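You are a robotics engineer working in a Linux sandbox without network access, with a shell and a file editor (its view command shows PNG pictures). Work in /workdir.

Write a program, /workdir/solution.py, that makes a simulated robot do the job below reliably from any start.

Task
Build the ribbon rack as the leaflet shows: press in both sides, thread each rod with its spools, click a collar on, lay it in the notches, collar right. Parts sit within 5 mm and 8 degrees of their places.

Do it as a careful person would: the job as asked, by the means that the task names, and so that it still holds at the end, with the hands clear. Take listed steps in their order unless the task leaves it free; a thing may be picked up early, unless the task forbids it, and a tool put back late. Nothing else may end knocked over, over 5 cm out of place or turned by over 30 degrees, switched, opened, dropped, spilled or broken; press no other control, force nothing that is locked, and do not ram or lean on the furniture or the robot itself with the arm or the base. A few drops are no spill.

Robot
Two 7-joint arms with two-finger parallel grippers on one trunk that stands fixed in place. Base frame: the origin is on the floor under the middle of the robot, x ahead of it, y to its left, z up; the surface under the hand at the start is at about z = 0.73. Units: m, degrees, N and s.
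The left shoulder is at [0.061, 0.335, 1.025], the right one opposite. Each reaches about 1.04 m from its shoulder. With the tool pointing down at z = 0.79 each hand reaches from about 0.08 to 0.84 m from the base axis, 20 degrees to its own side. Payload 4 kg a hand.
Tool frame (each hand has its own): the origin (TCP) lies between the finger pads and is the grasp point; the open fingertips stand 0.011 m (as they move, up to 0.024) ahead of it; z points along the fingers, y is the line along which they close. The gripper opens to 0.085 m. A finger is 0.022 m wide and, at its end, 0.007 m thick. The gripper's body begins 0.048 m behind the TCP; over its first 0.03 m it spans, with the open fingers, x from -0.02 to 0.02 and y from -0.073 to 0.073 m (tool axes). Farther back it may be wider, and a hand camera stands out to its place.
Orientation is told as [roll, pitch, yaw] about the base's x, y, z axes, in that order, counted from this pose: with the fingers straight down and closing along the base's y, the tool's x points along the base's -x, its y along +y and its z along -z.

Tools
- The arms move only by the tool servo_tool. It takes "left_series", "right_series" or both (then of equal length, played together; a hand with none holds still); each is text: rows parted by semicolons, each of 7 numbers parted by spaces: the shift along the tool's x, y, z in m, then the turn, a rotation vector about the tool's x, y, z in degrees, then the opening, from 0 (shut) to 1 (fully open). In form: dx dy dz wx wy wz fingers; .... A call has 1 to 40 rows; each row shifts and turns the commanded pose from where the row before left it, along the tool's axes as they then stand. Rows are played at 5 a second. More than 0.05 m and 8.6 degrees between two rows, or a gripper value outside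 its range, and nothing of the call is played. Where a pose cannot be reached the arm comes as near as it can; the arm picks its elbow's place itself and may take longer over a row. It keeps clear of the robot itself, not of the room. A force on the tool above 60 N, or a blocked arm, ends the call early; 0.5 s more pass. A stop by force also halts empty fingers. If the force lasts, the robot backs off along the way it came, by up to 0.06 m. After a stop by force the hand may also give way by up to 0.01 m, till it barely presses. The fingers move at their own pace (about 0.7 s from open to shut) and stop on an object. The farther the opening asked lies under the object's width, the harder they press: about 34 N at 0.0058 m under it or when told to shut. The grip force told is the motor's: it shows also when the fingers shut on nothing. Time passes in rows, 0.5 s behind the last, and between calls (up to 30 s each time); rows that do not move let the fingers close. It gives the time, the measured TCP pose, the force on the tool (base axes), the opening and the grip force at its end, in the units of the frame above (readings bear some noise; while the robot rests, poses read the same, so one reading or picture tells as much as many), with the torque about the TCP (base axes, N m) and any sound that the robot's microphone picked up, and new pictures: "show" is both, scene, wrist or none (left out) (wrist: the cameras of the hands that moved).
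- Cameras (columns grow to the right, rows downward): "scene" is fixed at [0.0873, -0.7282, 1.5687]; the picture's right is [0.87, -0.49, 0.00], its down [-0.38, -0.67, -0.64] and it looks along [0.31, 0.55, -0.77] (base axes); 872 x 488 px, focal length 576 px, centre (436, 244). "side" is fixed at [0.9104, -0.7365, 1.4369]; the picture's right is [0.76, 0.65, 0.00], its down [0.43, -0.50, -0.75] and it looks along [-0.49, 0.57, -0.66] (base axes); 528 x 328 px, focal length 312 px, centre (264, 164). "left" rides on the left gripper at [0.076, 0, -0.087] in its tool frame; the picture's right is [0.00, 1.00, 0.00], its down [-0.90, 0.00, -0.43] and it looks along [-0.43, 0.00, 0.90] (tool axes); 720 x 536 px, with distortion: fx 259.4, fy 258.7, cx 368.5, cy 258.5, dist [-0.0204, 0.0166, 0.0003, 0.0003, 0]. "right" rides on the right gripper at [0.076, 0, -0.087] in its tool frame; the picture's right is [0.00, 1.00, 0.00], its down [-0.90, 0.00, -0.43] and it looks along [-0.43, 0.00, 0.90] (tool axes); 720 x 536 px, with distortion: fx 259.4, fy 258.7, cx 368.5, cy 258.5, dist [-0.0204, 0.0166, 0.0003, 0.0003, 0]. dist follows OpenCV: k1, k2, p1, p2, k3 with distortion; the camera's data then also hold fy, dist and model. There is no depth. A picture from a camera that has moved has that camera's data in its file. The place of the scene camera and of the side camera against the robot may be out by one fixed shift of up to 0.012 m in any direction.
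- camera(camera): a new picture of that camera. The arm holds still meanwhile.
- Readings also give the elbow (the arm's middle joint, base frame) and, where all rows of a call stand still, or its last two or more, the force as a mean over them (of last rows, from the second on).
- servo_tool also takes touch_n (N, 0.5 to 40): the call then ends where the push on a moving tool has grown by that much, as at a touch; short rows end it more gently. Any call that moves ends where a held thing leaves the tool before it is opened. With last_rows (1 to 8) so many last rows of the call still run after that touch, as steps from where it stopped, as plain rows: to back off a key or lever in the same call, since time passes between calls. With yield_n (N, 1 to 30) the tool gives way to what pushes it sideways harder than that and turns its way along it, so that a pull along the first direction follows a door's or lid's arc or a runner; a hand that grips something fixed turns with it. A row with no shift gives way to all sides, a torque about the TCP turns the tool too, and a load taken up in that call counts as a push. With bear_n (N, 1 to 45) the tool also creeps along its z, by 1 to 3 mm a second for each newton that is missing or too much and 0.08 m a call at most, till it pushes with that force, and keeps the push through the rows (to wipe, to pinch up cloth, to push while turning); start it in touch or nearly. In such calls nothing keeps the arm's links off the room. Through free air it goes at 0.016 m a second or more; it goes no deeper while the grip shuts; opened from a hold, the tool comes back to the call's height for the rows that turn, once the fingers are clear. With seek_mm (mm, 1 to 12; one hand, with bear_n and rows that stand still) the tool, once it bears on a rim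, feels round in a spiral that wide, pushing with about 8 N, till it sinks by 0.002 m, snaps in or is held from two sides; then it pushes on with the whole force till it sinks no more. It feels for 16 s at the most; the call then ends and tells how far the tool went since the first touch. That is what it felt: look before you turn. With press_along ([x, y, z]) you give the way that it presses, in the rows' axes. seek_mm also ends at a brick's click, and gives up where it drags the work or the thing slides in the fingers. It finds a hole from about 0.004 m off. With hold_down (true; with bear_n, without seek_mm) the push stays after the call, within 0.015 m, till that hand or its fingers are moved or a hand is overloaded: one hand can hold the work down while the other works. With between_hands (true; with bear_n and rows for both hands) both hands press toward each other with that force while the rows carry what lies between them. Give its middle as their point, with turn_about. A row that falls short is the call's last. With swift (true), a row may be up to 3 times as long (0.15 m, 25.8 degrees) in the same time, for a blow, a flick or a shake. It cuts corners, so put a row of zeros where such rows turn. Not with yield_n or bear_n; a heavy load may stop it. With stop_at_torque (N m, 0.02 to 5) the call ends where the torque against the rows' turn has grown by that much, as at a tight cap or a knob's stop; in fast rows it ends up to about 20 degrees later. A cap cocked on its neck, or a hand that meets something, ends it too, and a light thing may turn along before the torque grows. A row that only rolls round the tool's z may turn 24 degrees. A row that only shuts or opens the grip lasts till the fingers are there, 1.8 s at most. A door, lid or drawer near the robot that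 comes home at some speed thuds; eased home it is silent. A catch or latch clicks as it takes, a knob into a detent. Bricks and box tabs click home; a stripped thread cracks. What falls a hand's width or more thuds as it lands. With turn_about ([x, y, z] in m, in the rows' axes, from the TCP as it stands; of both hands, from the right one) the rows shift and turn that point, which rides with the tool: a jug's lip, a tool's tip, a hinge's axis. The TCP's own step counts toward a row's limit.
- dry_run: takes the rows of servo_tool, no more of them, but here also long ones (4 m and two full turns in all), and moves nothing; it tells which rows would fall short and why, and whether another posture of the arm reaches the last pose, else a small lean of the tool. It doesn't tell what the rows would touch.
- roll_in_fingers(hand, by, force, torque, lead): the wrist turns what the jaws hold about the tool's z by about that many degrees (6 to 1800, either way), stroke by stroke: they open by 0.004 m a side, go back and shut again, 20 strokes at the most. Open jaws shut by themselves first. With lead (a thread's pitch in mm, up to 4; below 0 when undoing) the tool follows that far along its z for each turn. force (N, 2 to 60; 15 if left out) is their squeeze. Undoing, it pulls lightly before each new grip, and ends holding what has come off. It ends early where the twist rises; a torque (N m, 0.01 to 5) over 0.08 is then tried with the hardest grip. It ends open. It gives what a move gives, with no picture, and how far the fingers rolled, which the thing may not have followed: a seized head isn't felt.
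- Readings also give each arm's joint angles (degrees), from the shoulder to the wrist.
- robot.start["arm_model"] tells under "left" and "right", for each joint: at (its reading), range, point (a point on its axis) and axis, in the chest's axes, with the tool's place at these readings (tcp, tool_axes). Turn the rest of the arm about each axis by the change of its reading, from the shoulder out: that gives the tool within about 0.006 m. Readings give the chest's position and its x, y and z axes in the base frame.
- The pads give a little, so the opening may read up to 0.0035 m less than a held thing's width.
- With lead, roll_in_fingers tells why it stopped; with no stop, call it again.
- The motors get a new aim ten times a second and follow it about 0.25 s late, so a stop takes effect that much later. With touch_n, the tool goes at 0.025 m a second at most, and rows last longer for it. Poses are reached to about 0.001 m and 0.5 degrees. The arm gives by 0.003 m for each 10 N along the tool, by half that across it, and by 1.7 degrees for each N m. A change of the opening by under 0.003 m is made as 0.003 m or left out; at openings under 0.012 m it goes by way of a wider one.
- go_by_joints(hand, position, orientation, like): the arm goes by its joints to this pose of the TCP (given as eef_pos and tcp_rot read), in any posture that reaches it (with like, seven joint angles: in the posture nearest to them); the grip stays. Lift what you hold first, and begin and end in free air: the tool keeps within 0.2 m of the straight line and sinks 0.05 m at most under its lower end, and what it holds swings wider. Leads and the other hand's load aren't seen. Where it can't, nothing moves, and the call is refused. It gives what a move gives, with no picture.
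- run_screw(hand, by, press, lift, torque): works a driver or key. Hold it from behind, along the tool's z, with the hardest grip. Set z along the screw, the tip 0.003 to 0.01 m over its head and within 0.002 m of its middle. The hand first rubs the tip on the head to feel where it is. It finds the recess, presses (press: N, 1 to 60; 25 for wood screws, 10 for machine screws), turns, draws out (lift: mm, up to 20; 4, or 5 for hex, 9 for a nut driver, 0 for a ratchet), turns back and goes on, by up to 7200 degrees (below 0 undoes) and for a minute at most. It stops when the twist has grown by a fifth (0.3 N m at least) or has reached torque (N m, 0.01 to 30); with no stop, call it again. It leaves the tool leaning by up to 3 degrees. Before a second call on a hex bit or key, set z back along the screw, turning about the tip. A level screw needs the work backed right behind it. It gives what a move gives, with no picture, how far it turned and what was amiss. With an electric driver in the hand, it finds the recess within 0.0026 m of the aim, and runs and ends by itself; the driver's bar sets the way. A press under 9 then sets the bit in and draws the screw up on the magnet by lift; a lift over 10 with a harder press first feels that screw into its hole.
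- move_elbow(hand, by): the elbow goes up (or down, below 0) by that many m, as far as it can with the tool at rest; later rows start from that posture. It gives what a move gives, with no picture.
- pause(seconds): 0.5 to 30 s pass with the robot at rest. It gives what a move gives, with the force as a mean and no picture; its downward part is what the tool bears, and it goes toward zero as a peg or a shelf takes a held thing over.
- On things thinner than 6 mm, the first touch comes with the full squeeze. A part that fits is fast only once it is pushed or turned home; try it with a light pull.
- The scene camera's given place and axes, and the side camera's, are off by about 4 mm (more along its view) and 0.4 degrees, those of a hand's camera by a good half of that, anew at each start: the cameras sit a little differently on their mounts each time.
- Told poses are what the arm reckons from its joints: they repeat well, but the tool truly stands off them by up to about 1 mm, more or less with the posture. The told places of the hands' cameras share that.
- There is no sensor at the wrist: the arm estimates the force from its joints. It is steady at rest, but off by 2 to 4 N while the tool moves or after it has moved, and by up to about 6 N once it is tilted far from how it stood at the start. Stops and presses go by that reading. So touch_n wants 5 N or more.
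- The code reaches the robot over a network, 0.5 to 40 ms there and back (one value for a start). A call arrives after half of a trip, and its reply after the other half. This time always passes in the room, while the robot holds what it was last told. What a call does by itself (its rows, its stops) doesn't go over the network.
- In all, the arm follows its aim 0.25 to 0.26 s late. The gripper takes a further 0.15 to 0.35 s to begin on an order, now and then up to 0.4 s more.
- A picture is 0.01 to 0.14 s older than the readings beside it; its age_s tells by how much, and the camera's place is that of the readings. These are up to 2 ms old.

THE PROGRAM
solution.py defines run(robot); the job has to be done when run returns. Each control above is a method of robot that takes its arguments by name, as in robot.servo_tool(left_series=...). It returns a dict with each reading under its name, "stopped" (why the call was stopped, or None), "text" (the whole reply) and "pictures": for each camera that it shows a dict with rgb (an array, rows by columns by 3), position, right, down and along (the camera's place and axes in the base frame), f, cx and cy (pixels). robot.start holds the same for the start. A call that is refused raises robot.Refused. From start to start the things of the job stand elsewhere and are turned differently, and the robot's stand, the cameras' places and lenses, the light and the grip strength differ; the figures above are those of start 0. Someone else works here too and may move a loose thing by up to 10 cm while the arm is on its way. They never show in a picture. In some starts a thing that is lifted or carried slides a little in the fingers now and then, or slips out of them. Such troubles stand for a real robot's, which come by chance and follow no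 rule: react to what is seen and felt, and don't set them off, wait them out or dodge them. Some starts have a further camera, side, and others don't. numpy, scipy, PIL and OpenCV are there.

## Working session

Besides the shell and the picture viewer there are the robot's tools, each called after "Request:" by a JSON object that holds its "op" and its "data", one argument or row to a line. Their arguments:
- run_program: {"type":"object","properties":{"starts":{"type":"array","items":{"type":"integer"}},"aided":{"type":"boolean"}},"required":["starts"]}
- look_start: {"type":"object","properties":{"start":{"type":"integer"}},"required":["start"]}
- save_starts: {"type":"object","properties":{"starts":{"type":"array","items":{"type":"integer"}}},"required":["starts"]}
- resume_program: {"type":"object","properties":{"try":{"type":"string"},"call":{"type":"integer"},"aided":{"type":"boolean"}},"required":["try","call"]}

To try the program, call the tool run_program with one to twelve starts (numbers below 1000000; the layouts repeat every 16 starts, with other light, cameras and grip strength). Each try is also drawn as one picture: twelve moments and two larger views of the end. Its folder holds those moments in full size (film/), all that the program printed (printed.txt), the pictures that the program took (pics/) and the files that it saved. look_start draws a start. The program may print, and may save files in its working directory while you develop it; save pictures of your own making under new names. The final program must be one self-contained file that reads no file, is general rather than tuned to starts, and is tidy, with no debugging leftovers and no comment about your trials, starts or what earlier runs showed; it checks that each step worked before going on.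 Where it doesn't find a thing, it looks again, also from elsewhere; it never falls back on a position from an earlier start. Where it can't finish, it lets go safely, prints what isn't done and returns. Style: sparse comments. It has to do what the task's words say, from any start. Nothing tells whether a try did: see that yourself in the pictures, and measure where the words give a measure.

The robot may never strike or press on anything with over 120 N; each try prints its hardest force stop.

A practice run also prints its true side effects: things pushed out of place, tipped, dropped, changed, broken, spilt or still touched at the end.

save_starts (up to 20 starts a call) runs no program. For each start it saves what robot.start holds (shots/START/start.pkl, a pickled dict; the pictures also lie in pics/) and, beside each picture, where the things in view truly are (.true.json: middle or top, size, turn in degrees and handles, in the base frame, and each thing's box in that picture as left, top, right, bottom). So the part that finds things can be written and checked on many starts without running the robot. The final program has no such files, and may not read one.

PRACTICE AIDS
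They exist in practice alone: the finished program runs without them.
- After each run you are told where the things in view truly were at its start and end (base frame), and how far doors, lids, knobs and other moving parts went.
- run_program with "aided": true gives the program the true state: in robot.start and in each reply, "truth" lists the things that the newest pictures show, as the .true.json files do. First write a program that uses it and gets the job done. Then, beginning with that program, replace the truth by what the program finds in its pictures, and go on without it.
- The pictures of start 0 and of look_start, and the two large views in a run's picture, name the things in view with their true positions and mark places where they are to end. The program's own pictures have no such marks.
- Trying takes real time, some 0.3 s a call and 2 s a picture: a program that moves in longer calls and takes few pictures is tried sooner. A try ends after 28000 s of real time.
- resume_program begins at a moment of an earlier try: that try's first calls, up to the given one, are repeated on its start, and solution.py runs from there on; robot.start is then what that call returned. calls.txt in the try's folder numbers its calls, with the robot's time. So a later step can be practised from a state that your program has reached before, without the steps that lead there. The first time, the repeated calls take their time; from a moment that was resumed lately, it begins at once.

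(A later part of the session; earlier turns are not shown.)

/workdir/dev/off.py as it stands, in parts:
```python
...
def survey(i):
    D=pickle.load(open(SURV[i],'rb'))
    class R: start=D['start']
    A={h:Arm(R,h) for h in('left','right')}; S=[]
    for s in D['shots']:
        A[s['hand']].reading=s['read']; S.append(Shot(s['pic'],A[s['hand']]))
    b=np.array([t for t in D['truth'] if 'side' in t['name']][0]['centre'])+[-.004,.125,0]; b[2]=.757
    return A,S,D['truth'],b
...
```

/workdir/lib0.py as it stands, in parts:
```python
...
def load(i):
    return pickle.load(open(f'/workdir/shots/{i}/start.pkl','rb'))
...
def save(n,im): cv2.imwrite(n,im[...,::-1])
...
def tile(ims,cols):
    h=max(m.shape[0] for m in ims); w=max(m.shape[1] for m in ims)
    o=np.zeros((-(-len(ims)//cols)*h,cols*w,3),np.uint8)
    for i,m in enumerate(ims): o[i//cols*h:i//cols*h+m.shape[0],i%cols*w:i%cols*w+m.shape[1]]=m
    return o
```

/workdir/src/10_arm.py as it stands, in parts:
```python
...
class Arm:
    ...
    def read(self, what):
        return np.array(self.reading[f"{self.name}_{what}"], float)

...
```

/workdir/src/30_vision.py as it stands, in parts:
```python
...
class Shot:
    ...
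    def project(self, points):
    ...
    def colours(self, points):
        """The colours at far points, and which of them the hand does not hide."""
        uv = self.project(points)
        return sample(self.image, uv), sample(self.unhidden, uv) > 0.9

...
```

```bash
cd /workdir && cat src/20_parts.py src/30_vision.py dev/off.py dev/survey0.py
```

```text
# ---------------------------------------------------------------- the kit's parts

def joined(pieces):
    return tuple(np.vstack(column) for column in zip(*pieces))


def loop(corners, spacing):
    corners = mm(*corners)
    return [line(a, b, spacing * MM) for a, b in zip(corners, np.roll(corners, -1, axis=0))]


def rectangle(x, y, z, spacing):
    return loop([(x[0], y[0], z), (x[1], y[0], z), (x[1], y[1], z), (x[0], y[1], z)], spacing)


def hoop(radius, height):
    return circle(radius * MM, height * MM, int(10 + 1.2 * radius))


def flanks(eye, radius, low, high):
    """The two lines that bound a cylinder round z as seen from the eye."""
    share = radius * MM / max(norm(eye[:2]), 1e-6)
    if share > 0.7:
        return []
    toward = unit(eye * [1, 1, 0])
    feet = [radius * MM * (share * toward + side * np.sqrt(1 - share ** 2) * np.cross(UP, toward)) for side in (-1, 1)]
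    return [line(foot + low * MM * UP, foot + high * MM * UP, 3.5 * MM) for foot in feet]


class Part:
    shape = []
    marks = []

    def __init__(self, pose):
        self.pose = pose

    @property
    def solids(self):
        return [solid.at(self.pose) for solid in self.shape]

    @property
    def centre(self):
        return self.pose.p

    def edges(self, eye):
        return self.marks

    def own_outline(self, eye):
        points, tangents = joined(self.edges(eye))
        seen = ~np.any([solid.hides(eye, points, -0.25 * MM) for solid in self.shape], axis=0)
        return points[seen], tangents[seen]

    def outline(self, eye):
        """Points on the edges that the eye sees of this part, and the edges' directions."""
        points, tangents = self.own_outline(self.pose.local(eye))
        return self.pose @ points, tangents @ self.pose.R.T


class Base(Part):
    """Origin in the middle of its top; the red lip is toward -x."""
    HEIGHT, SLOT_Y = 18, 61.5
    shape = [box((-104, 104), (-80, 80), (-HEIGHT, 0)), box((-102, -92), (-50, 50), (0, 5))]
    slots = sum((rectangle(x, (y - 5.45, y + 5.45), 0, 4) for x in ((-71.5, -43), (28.5, 79)) for y in (-61.5, 61.5)), [])
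    marks = rectangle((-104, 104), (-80, 80), 0, 9) + slots

    def seat(self, side):
        return self.pose @ Pose(mm(3.75, side * self.SLOT_Y, -10))


class Side(Part):
    """Origin under its middle, level with the ends of the tabs; the high end is toward +x."""
    STEPS = [(-62, -92, -31, 65), (0, -31, 31, 81), (62, 31, 92, 97)]
    shape = [box((-92, 92), (-5, 5), (10, 47)), box((-75, 74.5), (-5, 5), (0, 10))] + [
        box(x, (-5, 5), (46, z)) for notch, start, end, top in STEPS
        for x, z in (((start, notch - 6), top), ((notch + 6, end), top), ((start, end), top - 18))]
    profile = [(-92, 10)] + [corner for notch, start, end, top in STEPS for corner in (
        (start, top), (notch - 8.4, top), (notch - 5.4, top - 5), (notch - 5.4, top - 18), (notch + 5.4, top - 18),
        (notch + 5.4, top - 5), (notch + 8.4, top), (end, top))] + [(92, 10)]

    def edges(self, eye):
        faces = [loop([(x, y, z) for x, z in self.profile], 7)[:-1] for y in (-5, 5)]
        return sum(faces, []) + [line(mm(x, -5, z), mm(x, 5, z), 3.3 * MM) for x, z in self.profile[1:-1]]

    @property
    def centre(self):
        return self.pose @ mm(0, 0, 48.5)


class Block(Part):
    """Origin in the middle of its top."""
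    HEIGHT = 22
    shape = [box((-14, 14), (-14, 14), (-HEIGHT, 0))]
    marks = rectangle((-14, 14), (-14, 14), 0, 4) + [hoop(5, 0)]


class Ring(Part):
    """A spool or a collar: origin in the middle, z along the bore."""
    RADIUS = BODY = HEIGHT = BORE = 0
    CIRCLES = ()
    rod = None

    def edges(self, eye):
        half = np.copysign(self.HEIGHT / 2, eye[2])
        return ([hoop(radius, half) for radius in self.CIRCLES] + [hoop(self.RADIUS, -half)]
                + flanks(eye, self.BODY, -half, half))


class Spool(Ring):
    RADIUS, BODY, HEIGHT, BORE = 25, 24.7, 22, 6.15
    CIRCLES = (RADIUS, 10.5, BORE)
    shape = [drum(RADIUS, -11, 11)]
    colour = None


class Collar(Ring):
    RADIUS, BODY, HEIGHT, BORE = 15, 15, 12, 4.6
    CIRCLES = (RADIUS, BORE)
    shape = [drum(RADIUS, -6, 6)]


class Rod(Part):
    """Origin at the end of the stub, z toward the tip."""
    LENGTH, FLANGE = 145, 26
    SECTIONS = [(4.5, 0, 18), (17, 18, FLANGE), (5.5, FLANGE, 115), (4.5, 115, LENGTH)]

    def __init__(self, pose):
        super().__init__(pose)
        self.rings = []

    def level(self, index):
        """Where along the rod the ring with this index begins."""
        return self.FLANGE + sum(ring.HEIGHT for ring in self.rings[:index])

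    @property
    def sections(self):
        return self.SECTIONS + [(ring.RADIUS, self.level(i), self.level(i + 1)) for i, ring in enumerate(self.rings)]

    @property
    def shape(self):
        return [drum(*section) for section in self.sections]

    @property
    def centre(self):
        return self.pose @ mm(0, 0, self.LENGTH / 2)

    @property
    def tip(self):
        return self.pose @ mm(0, 0, self.LENGTH)

    def edges(self, eye):
        rims = [hoop(radius, z) for radius, low, high in self.sections if radius > 6 for z in (low, high)]
        ends = [hoop(3.7, 0.5), hoop(3.2, self.LENGTH - 0.5)]
        ends = [(p[keep], t[keep]) for (p, t), out in zip(ends, (-1, 1)) for keep in [(p @ eye - p[0, 2] * eye[2]) * out * (eye[2] - p[0, 2]) < 0]]
        return rims + ends + sum((flanks(eye, *section) for section in self.sections), [])


# ---------------------------------------------------------------- pictures

def sample(image, uv):
    flat = uv.reshape(-1, 2).astype(np.float32)
    padded = np.resize(flat, (-(-len(flat) // 256), 256, 2))
    values = cv2.remap(image, padded, None, cv2.INTER_LINEAR, borderMode=cv2.BORDER_REPLICATE)
    return values.reshape(-1, *image.shape[2:])[:len(flat)].reshape(uv.shape[:-1] + image.shape[2:])


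def grain(image):
    """For each pixel the doubled direction of the edge there: of length 1 on a clear edge, 0 on a plain face."""
    gx, gy = (cv2.Sobel(image, cv2.CV_32F, 1 - i, i, scale=1 / 8) for i in (0, 1))
    xx, yy, xy = (np.sum(a * b, -1) for a, b in ((gx, gx), (gy, gy), (gx, gy)))
    return np.stack([xx - yy, 2 * xy], -1) / (xx + yy + 40)[..., None]


def doubled(normals):
    return np.stack([normals[..., 0] ** 2 - normals[..., 1] ** 2, 2 * normals[..., 0] * normals[..., 1]], -1)


class Shot:
    """A picture from a hand's camera."""

    def __init__(self, picture, arm):
        self.arm, self.tool, self.gap = arm, arm.pose, round(arm.gap / MM)
        axes = np.transpose([picture[key] for key in ("right", "down", "along")])
        self.told = Pose(picture["position"], Rotation.from_matrix(axes).as_matrix())
        self.focal = vec(picture["f"], picture.get("fy", picture["f"]))
        self.middle = vec(picture["cx"], picture["cy"])
        self.dist = np.array(picture.get("dist", np.zeros(5)), float)
        rgb = picture["rgb"].astype(np.float32)
        self.size = vec(rgb.shape[1], rgb.shape[0])
        self.image = cv2.GaussianBlur(rgb, (0, 0), 0.7) * np.float32(150 / max(np.median(rgb[:len(rgb) // 2]), 40))

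    @property
    def pose(self):
        return self.told @ self.arm.mount

    def grain(self):
        return grain(self.image)

    def hand(self):
        return [solid.at(self.tool) for solid in hand_solids(self.gap)[:13]]

    def unhidden(self):
        """1 for the pixels that look past the hand."""
        width, height = self.size.astype(int)
        uv = np.mgrid[3:height:6, 3:width:6][::-1].transpose(1, 2, 0)
        rays = np.c_[((uv - self.middle) / self.focal).reshape(-1, 2), np.ones(uv.size // 2)]
        hidden = np.any([solid.hides(self.pose.p, self.pose @ rays, 3 * MM) for solid in self.hand], axis=0)
        mask = cv2.resize(np.float32(~hidden).reshape(uv.shape[:2]), (width, height))
        mask[[0, 1, -2, -1]] = mask[:, [0, 1, -2, -1]] = 0
        return mask

    def project(self, points):
        q = self.pose.local(points)
        x, y = (np.clip(q[..., i] / np.maximum(q[..., 2], 1e-4), -3, 3) for i in (0, 1))
        k1, k2, p1, p2, k3 = self.dist
        r = x * x + y * y
        gain = 1 + r * (k1 + r * (k2 + r * k3))
        bent = [x * gain + 2 * p1 * x * y + p2 * (r + 2 * x * x), y * gain + p1 * (r + 2 * y * y) + 2 * p2 * x * y]
        return np.stack(bent, -1) * self.focal + self.middle

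    def colours(self, points):
        """The colours at far points, and which of them the hand does not hide."""
        uv = self.project(points)
        return sample(self.image, uv), sample(self.unhidden, uv) > 0.9

    def sees(self, points, solids):
        uv = self.project(points)
        seen = np.all((uv > 4) & (uv < self.size - 5), axis=1)
        if seen.any():
            eye, middle = self.pose.p, points[seen].mean(0)
            spread, way = norm(points[seen] - middle).max(), unit(middle - eye)
            for solid in self.hand + solids:
                if norm(np.cross(solid.pose.p - eye, way)) < spread + norm(solid.half) + 3 * MM:
                    seen &= ~solid.hides(eye, points, (1.5 if solid in self.hand else -0.3) * MM)
        return seen

    def trace(self, part, solids):
        """The part's visible outline: points, their pixels, and the outline's normals in the picture."""
        points, tangents = part.outline(self.pose.p)
        seen = self.sees(points, solids)
        points, tangents = points[seen], tangents[seen]
        uv = self.project(points)
        return points, uv, unit(self.project(points + 1e-4 * tangents) - uv)[:, ::-1] * [1, -1]

    def agreement(self, uv, normals):
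        return np.sum(sample(self.grain, uv) * doubled(normals), -1)

    def best_slide(self, uv, normals, limit):
        span = np.arange(-round(limit), round(limit) + 1)
        slides = np.array(list(itertools.product(span, span)), float)
        every = 1 + len(uv) // 120
        profile = np.abs(np.sum((sample(self.image, uv[::every] + slides[:, None] + normals[::every])
                                 - sample(self.image, uv[::every] + slides[:, None] - normals[::every])) ** 2, -1)) ** 0.25
        score = (self.agreement(uv[::every] + slides[:, None], normals[::every]) * np.minimum(profile, 8)).mean(1)
        return slides[np.argmax(score * (1 - 0.15 * (norm(slides) / max(limit, 1)) ** 2))]

    def nearest_edges(self, uv, normals, reach):
        """Along each normal: the offset of the best edge within reach, and a weight for it."""
        offsets = np.arange(-reach - 1, reach + 1.01, 0.5)
        across = uv[:, None] + offsets[:, None] * normals[:, None]
        profile = sum(sample(self.image, across + k * normals[:, None, ::-1] * [1, -1]) for k in (-1, 0, 1)) / 3
        slope, offsets = norm(profile[:, 2:] - profile[:, :-2]), offsets[1:-1]
        peaks = (slope[:, 1:-1] >= slope[:, :-2]) & (slope[:, 1:-1] > slope[:, 2:])
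        aligned = np.maximum(self.agreement(across[:, 2:-2], normals[:, None]), 0)
        score = peaks * aligned * np.sqrt(slope[:, 1:-1]) * np.exp(-(offsets[1:-1] / reach) ** 2)
        rows, best = np.arange(len(uv)), score.argmax(1)
        a, b, c = (slope[rows, best + k] for k in range(3))
        fine = np.clip(0.25 * (a - c) / np.minimum(a - 2 * b + c, -1e-6), -0.25, 0.25)
        return offsets[best + 1] + fine, (score.max(1) > 0) * aligned[rows, best] ** 2


class Guess:
    """What is known of a part's pose beforehand: its spread in mm and degrees, along these axes."""

    def __init__(self, part, shift, spin, axes=np.eye(3), pivot=None):
        self.part, self.pose = part, part.pose
        self.pivot = part.pose.local(part.centre if pivot is None else pivot)
        spreads = (np.ones(3) * shift * MM, np.radians(np.ones(3) * spin))
        self.weights = np.zeros((6, 6))
        for i, spread in zip((0, 3), spreads):
            self.weights[i:i + 3, i:i + 3] = axes @ np.diag(spread ** -2.0) @ axes.T

    def strayed(self):
        now, then = self.part.pose, self.pose
        return np.r_[now @ self.pivot - then @ self.pivot, turn_of(now.R @ then.R.T)]

    def nudge(self, twist):
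        pivot, spin = self.part.pose @ self.pivot, turn(twist[3:])
        self.part.pose = Pose(pivot + twist[:3] + spin @ (self.part.pose.p - pivot), spin @ self.part.pose.R)


def adjust(guesses, shots, scenery, slide=0.0, reaches=(3, 2, 1.5), calibrate=()):
    """Moves the parts, and the cameras of the arms to calibrate, till the outlines lie on the pictures' edges.
    Returns for each part the share of its visible outline that does, and how many points of it are visible."""
    size = 6 * (len(guesses) + len(calibrate))
    mount_weights = np.r_[[(3 * MM) ** -2] * 3, [np.radians(0.3) ** -2] * 3]
    for round_, reach in enumerate(reaches):
        matches, tally = [], np.zeros((len(guesses), 2))
        for i, guess in enumerate(guesses):
            others = [solid for part in scenery if part is not guess.part for solid in part.solids]
            for shot in shots:
                points, uv, normals = shot.trace(guess.part, others)
                if len(points) < 8:
                    continue
                if slide and round_ == 0:
                    uv = uv + shot.best_slide(uv, normals, min(30, slide * shot.focal[0] / norm(points[0] - shot.pose.p)))
                offsets, weights = shot.nearest_edges(uv, normals, reach)
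                tally[i] += np.sum(np.sqrt(weights) * (np.abs(offsets) < 1.2)), len(points)
                matches.append((i, shot, guess.part.pose.local(points), uv + offsets[:, None] * normals, normals, weights))
        for step in range(4):
            H, b = np.zeros((size, size)), np.zeros(size)
            for i, shot, local, found, normals, weights in matches:
                points = guesses[i].part.pose @ local
                uv = shot.project(points + 1e-5 * np.eye(4, 3)[:, None])
                miss = np.sum((found - uv[3]) * normals, 1)
                pull = np.sum((uv[:3] - uv[3]) * normals, 2).T / 1e-5
                J = np.zeros((len(points), size))
                J[:, 6 * i:6 * i + 6] = np.c_[pull, np.cross(points - guesses[i].part.pose @ guesses[i].pivot, pull)]
                if shot.arm in calibrate:
                    j, eye = 6 * (len(guesses) + calibrate.index(shot.arm)), shot.pose
                    J[:, j:j + 6] = -np.c_[pull @ eye.R, np.cross(points - eye.p, pull) @ eye.R]
                scale = reach / 3 if step or round_ else 30
                weights = weights / (1 + (miss / scale) ** 2)
                H, b = H + J.T @ (J * weights[:, None]), b + J.T @ (weights * miss)
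            for i, guess in enumerate(guesses):
                H[6 * i:6 * i + 6, 6 * i:6 * i + 6] += guess.weights
                b[6 * i:6 * i + 6] -= guess.weights @ guess.strayed()
            for j, arm in enumerate(calibrate, len(guesses)):
                H[6 * j:6 * j + 6, 6 * j:6 * j + 6] += np.diag(mount_weights)
                b[6 * j:6 * j + 6] -= mount_weights * np.r_[arm.mount.p, turn_of(arm.mount.R)]
            twists = np.linalg.solve(H, b).reshape(-1, 6)
            for guess, twist in zip(guesses, twists):
                guess.nudge(twist)
            for arm, twist in zip(calibrate, twists[len(guesses):]):
                arm.mount = arm.mount @ Pose(twist[:3], turn(twist[3:]))
    return tally[:, 0] / np.maximum(tally[:, 1], 1), tally[:, 1]


class Plane:
    """The edges that several pictures show on one level plane, as a map."""
    CELL = 1.5 * MM

    def __init__(self, shots, low, high, height):
        self.points = np.stack(np.meshgrid(*(np.arange(a, b, self.CELL) for a, b in zip(low, high)), height, indexing="xy"), -1)[:, :, 0]
        total, count = 0, 0.5
        for shot in shots:
            colours, seen = shot.colours(self.points)
            total, count = total + grain(colours) * seen[..., None], count + seen[..., None]
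        self.grain = np.float32(total / count)

    def match(self, marks, yaw=0):
        """For each cell, how well marks centred there lie on the edges."""
        points, tangents = (a @ about(UP, yaw).T for a in joined(marks))
        cells = np.round(points[:, :2] / self.CELL).astype(int)
        middle = np.abs(cells).max()
        kernel = np.zeros((2 * middle + 1, 2 * middle + 1, 2), np.float32)
        np.add.at(kernel, (cells[:, 1] + middle, cells[:, 0] + middle), -doubled(tangents[:, :2]) / len(cells))
        return sum(cv2.filter2D(self.grain[..., i], -1, kernel[..., i], borderType=cv2.BORDER_CONSTANT) for i in (0, 1))

    def candidates(self, marks, yaws, count, apart):
        """The best places for the marks: (score, pose)."""
        scores = np.array([self.match(marks, yaw) for yaw in yaws])
        best, found = scores.max(0), []
        for _ in range(count):
            cell = np.unravel_index(best.argmax(), best.shape)
            found.append((best[cell], Pose(self.points[cell], about(UP, yaws[scores[:, cell[0], cell[1]].argmax()]))))
            best[norm(self.points - self.points[cell]) < apart] = -1
        return found
import sys,glob,time,pickle; sys.path.insert(0,'/workdir')
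from lib0 import tile,save
for _f in sorted(glob.glob('/workdir/src/*.py')): exec(compile(open(_f).read(),_f,'exec'))
np.set_printoptions(precision=2,suppress=True,linewidth=170)
SURV=sorted(glob.glob('/workdir/runs/00[89]_start*/survey.pkl'),key=lambda f:int(f.split('start')[1].split('/')[0])%16)
def survey(i):
    D=pickle.load(open(SURV[i],'rb'))
    class R: start=D['start']
    A={h:Arm(R,h) for h in('left','right')}; S=[]
    for s in D['shots']:
        A[s['hand']].reading=s['read']; S.append(Shot(s['pic'],A[s['hand']]))
    b=np.array([t for t in D['truth'] if 'side' in t['name']][0]['centre'])+[-.004,.125,0]; b[2]=.757
    return A,S,D['truth'],b
def draw(shot,parts,scenery=None,k=2,crop=None):
    im=cv2.resize(np.clip(shot.image,0,255).astype(np.uint8),None,fx=k,fy=k,interpolation=cv2.INTER_CUBIC)
    for p in parts:
        P,uv,n=shot.trace(p,[s for q in (scenery or parts) if q is not p for s in q.solids])
        for u in uv: cv2.circle(im,tuple(np.round((u+.5)*k-.5).astype(int)),0 if k<2 else 1,(0,255,255),-1)
    if crop is not None:
        c,r=crop; u=((shot.project(np.array(c))+.5)*k).astype(int); im=cv2.copyMakeBorder(im,2000,2000,2000,2000,0); u=np.clip(u,-1000,2500)+2000
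        im=im[u[1]-r:u[1]+r,u[0]-r:u[0]+r]
    return im

import pickle
def viewpoint(target,az,tilt,d):
    R=leaning(az,tilt); eye=target-d*(R@unit(vec(-.18,0,1)))
    return Pose(eye-R@CAMERA_ON_TOOL,R)
def travel(a,t):
    s=a.pose; H=max(s.p[2],t.p[2],.95); n=14
    mid=[Pose(np.r_[(s.p+(t.p-s.p)*k/(n-1))[:2],H],R) for k,R in enumerate(a.sweep(s,t,n))]
    ok=a.reaches(mid+[t]); t0=a.reading['time_s']
    r=a.move(*mid,t) if ok else a.swing_to(t)
    if r or not ok: print(a.name,ok,r,'dt %.1f'%(a.reading['time_s']-t0),'strain %.2f'%a.strain([t])[0],a.postures([t])[0].round(),a.joints.round(),(a.pose.twist_to(t)*1e3).round(1),t.p.round(3))
def run(robot):
    A={h:Arm(robot,h) for h in('left','right')}
    s=[t for t in robot.start['truth'] if 'side' in t['name']][0]
    b=np.array(s['centre'])+[-.004,.125,0]; b[2]=.75
    out=[]
    def shot(h):
        p=robot.camera(camera=h)['pictures'][h]; out.append(dict(hand=h,pic=p,read={k:v for k,v in A[h].reading.items() if k not in('pictures','truth')}))
    travel(A['left'],Pose([.33,.5,1.05],leaning(180,5)))
    travel(A['right'],viewpoint(vec(.58,-.08,.75),180,12,.42)); shot('right')
    for t,az,tilt,d in (((0,.12),250,30,.36),((0,-.3),210,10,.35),((0,-.14),140,25,.35),((.03,-.05),180,30,.35)):
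        travel(A['right'],viewpoint(b+[*t,0],az,tilt,d)); shot('right')
    travel(A['right'],Pose([.33,-.5,1.05],leaning(180,5)))
    for t,az,tilt,d in (((0,.3),180,10,.35),((0,.12),110,30,.36),((0,.12),175,20,.34),((0,.1),235,20,.35)):
        travel(A['left'],viewpoint(b+[*t,0],az,tilt,d)); shot('left')
    pickle.dump(dict(shots=out,truth=robot.start['truth'],start={k:v for k,v in robot.start.items() if k not in('pictures','truth')}),open('survey.pkl','wb'))
```

View /workdir/start0/pics/000_scene.png

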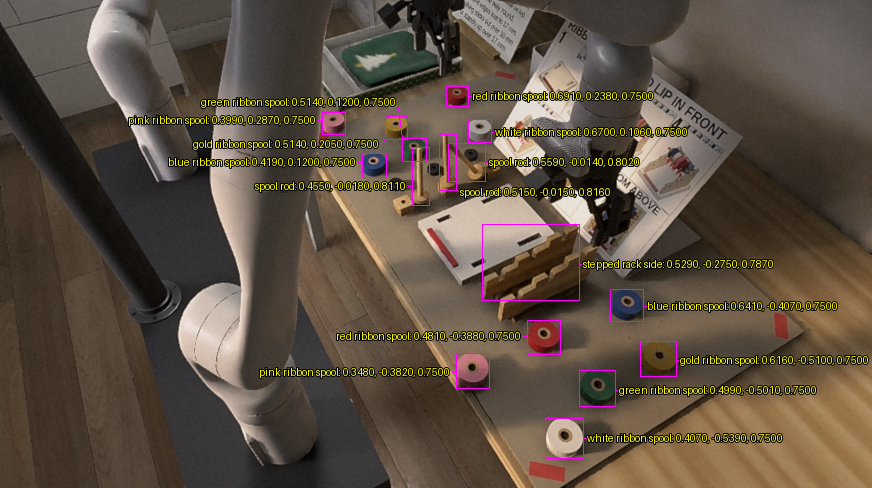

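```bash
cd /workdir && cat lib0.py && ls runs runs/009* | head -80 && ls v && python3 -c "
import json
for t in json.load(open('shots/0/pics/000_scene.true.json')) if False else []: print(t)
" ; ls shots/0 shots/0/pics
```

```text
import numpy as np, pickle, json, cv2
def load(i):
    return pickle.load(open(f'/workdir/shots/{i}/start.pkl','rb'))
def truth(i):
    return json.load(open(f'/workdir/shots/{i}/pics/000_scene.true.json'))['things']
def proj(c,P):
    P=np.asarray(P,float)-np.asarray(c['position'])
    x=P@np.asarray(c['right']); y=P@np.asarray(c['down']); z=P@np.asarray(c['along'])
    x=x/z;y=y/z
    if 'dist' in c:
        k1,k2,p1,p2,k3=c['dist']; r=x*x+y*y; g=1+k1*r+k2*r*r+k3*r**3
        x,y=x*g+2*p1*x*y+p2*(r+2*x*x), y*g+p1*(r+2*y*y)+2*p2*x*y
    return np.stack([c['cx']+c['f']*x,c['cy']+c.get('fy',c['f'])*y],-1)
def ortho(c,x0,x1,y0,y1,z,res):
    xs=np.arange(x1,x0,-res); ys=np.arange(y1,y0,-res)
    X,Y=np.meshgrid(xs,ys,indexing='ij')
    uv=proj(c,np.stack([X,Y,np.full_like(X,z)],-1)).astype(np.float32)
    return cv2.remap(c['rgb'],uv[...,0],uv[...,1],cv2.INTER_CUBIC)
def save(n,im): cv2.imwrite(n,im[...,::-1])
import glob
def pk(run):
    fs=sorted(glob.glob(f'/workdir/runs/{run}*/p[0-9]*.pkl')); return [pickle.load(open(f,'rb')) for f in fs]
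def plane(c,o,u,v,ur,vr,res,grid=.01,gain=1):
    us=np.arange(ur[0],ur[1],res); vs=np.arange(vr[1],vr[0],-res)
    U,V=np.meshgrid(us,vs)
    P=np.array(o)+U[...,None]*np.array(u)+V[...,None]*np.array(v)
    uv=proj(c,P).astype(np.float32)
    im=cv2.remap(c['rgb'],uv[...,0],uv[...,1],cv2.INTER_CUBIC)
    im=np.clip(im*float(gain),0,255).astype(np.uint8)
    if grid:
        ov=im.copy()
        for g in np.arange(np.ceil(ur[0]/grid),ur[1]/grid):
            x=int(round((g*grid-ur[0])/res)); cv2.line(ov,(x,0),(x,im.shape[0]),(0,255,255),1)
        for g in np.arange(np.ceil(vr[0]/grid),vr[1]/grid):
            y=int(round((vr[1]-g*grid)/res)); cv2.line(ov,(0,y),(im.shape[1],y),(0,255,255),1)
        im=cv2.addWeighted(im,.75,ov,.25,0)
        for g in np.arange(np.ceil(ur[0]/grid),ur[1]/grid):
            x=int(round((g*grid-ur[0])/res)); cv2.putText(im,'%d'%round(g*grid*1e3),(x+1,10),0,.35,(255,255,0),1)
        for g in np.arange(np.ceil(vr[0]/grid),vr[1]/grid):
            y=int(round((vr[1]-g*grid)/res)); cv2.putText(im,'%d'%round(g*grid*1e3),(1,y-1),0,.35,(255,255,0),1)
    return im
def tile(ims,cols):
    h=max(m.shape[0] for m in ims); w=max(m.shape[1] for m in ims)
    o=np.zeros((-(-len(ims)//cols)*h,cols*w,3),np.uint8)
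    for i,m in enumerate(ims): o[i//cols*h:i//cols*h+m.shape[0],i%cols*w:i%cols*w+m.shape[1]]=m
    return o
runs:
002_start4
003_start4
004_start4
005_start4
006_start4
008_start0
008_start1
008_start2
008_start3
008_start5
008_start6
008_start7
008_start8
009_start10
009_start12
009_start14
009_start15
009_start20
009_start27
009_start29
009_start9

runs/009_start10:
calls.txt
film
film.png
pics
printed.txt
solution.py
survey.pkl

runs/009_start12:
calls.txt
film
film.png
pics
printed.txt
solution.py
survey.pkl

runs/009_start14:
calls.txt
film
film.png
pics
printed.txt
solution.py
survey.pkl

runs/009_start15:
calls.txt
film
film.png
pics
printed.txt
solution.py
survey.pkl

runs/009_start20:
calls.txt
film
film.png
pics
printed.txt
solution.py
survey.pkl

runs/009_start27:
calls.txt
film
film.png
pics
printed.txt
solution.py
survey.pkl

runs/009_start29:
calls.txt
film
left_0.png
left_12.png
left_4.png
left_8.png
m.png
m2.png
o.png
right_0.png
right_12.png
right_4.png
right_8.png
scene_0.png
scene_12.png
scene_4.png
scene_8.png
side_0.png
side_12.png
side_4.png
side_8.png
shots/0:
pics
start.pkl

shots/0/pics:
000_left.json
000_left.png
000_left.true.json
000_right.json
000_right.png
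000_right.true.json
000_scene.json
000_scene.png
000_scene.true.json
000_side.json
000_side.png
000_side.true.json
```

```bash
cd /workdir && cat > /tmp/a.py <<'E'
exec(open('/workdir/dev/off.py').read())
A,S,T,b=survey(2)
save('/workdir/v/m.png',tile([np.clip(s.image,0,255).astype(np.uint8) for s in S],3))
for t in T: print(t)
E
python3 /tmp/a.py | cut -c1-330 | head -8
```

```text
{'name': 'spool rod', 'centre': [0.421, 0.278, 0.764], 'size': [0.034, 0.034, 0.145], 'yaw': 44.0, 'tilt': 81, 'foot_top_z': [0.733, 0.796]}
{'name': 'red ribbon spool', 'centre': [0.514, -0.2, 0.75], 'size': [0.05, 0.05, 0.022], 'yaw': -90.0, 'tilt': 0, 'foot_top_z': [0.739, 0.761]}
{'name': 'gold ribbon spool', 'centre': [0.514, 0.405, 0.75], 'size': [0.05, 0.05, 0.022], 'yaw': -90.0, 'tilt': 0, 'foot_top_z': [0.739, 0.761]}
{'name': 'green ribbon spool', 'centre': [0.506, -0.357, 0.75], 'size': [0.05, 0.05, 0.022], 'yaw': 81.0, 'tilt': 0, 'foot_top_z': [0.739, 0.761]}
{'name': 'white ribbon spool', 'centre': [0.613, 0.365, 0.75], 'size': [0.05, 0.05, 0.022], 'yaw': 167.0, 'tilt': 0, 'foot_top_z': [0.739, 0.761]}
{'name': 'spool rod', 'centre': [0.611, 0.219, 0.751], 'size': [0.034, 0.034, 0.145], 'yaw': -62.0, 'tilt': 96, 'foot_top_z': [0.72, 0.781]}
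{'name': 'blue ribbon spool', 'centre': [0.426, 0.314, 0.75], 'size': [0.05, 0.05, 0.022], 'yaw': -128.0, 'tilt': 0, 'foot_top_z': [0.739, 0.761]}
{'name': 'white ribbon spool', 'centre': [0.371, -0.327, 0.75], 'size': [0.05, 0.05, 0.022], 'yaw': 49.0, 'tilt': 0, 'foot_top_z': [0.739, 0.761]}
```

View /workdir/v/m.png

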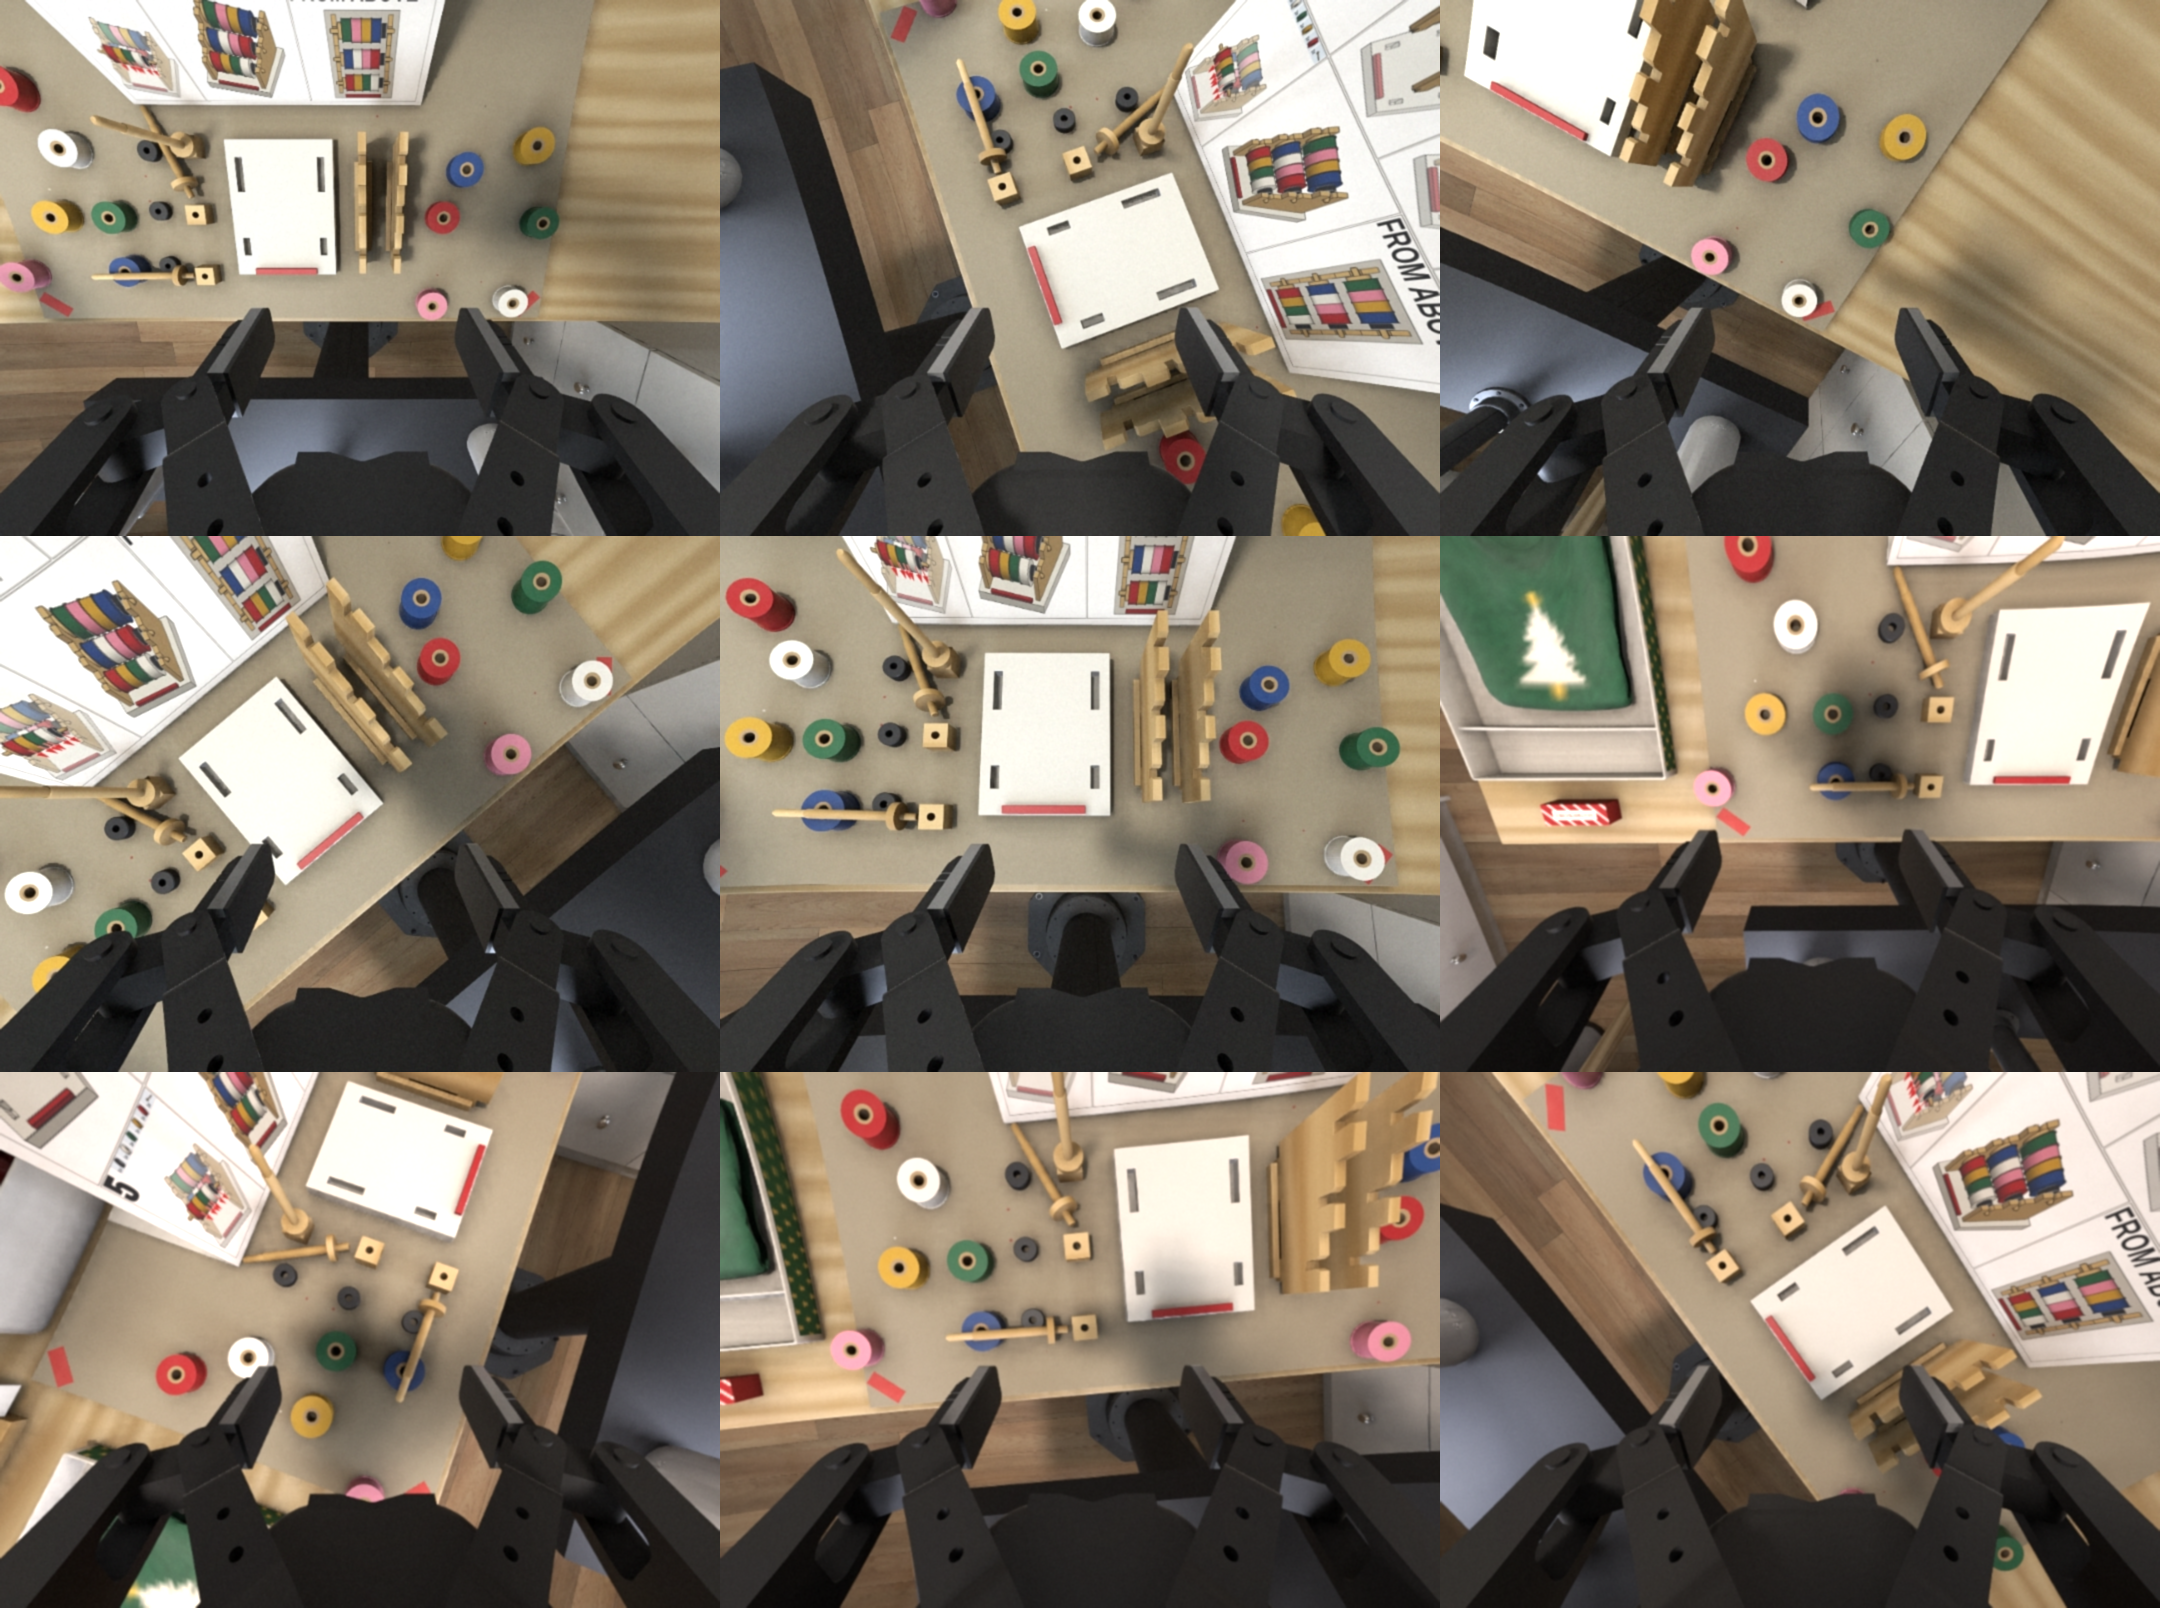

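```bash
cd /workdir && cat > /tmp/a.py <<'E'
exec(open('/workdir/dev/off.py').read())
ims=[]
for i in (0,3,7,9,12,14):
    A,S,T,b=survey(i)
    for k in (1,7):
        s=S[k]
        g=np.stack(np.meshgrid(np.arange(-.18,.15,.01),np.r_[np.arange(-.42,-.2,.01),np.arange(.1,.42,.01)],[-.018]),-1).reshape(-1,3)+b
        c,seen=s.colours(g); mat=np.median(c[seen],0)
        L=np.log(np.maximum(s.image,8)/mat)
        warm=L[...,0]-L[...,2]; red=L[...,0]-L[...,1]
        wood=np.clip((warm-.12)/.12,0,1)*np.clip((.1+.3*warm-red)/.05+.5,0,1)*np.clip((red+.03)/.04,0,1)
        u=s.project(b+[0,.17,.03]).astype(int); u=np.clip(u,[200,150],[520,386])
        sl=np.s_[u[1]-150:u[1]+150,u[0]-200:u[0]+200]
        ims+=[np.clip(s.image,0,255).astype(np.uint8)[sl],np.dstack([wood*255]*3).astype(np.uint8)[sl]]
save('/workdir/v/m.png',tile(ims,4))
E
python3 /tmp/a.py
```

```text
(no output)
```

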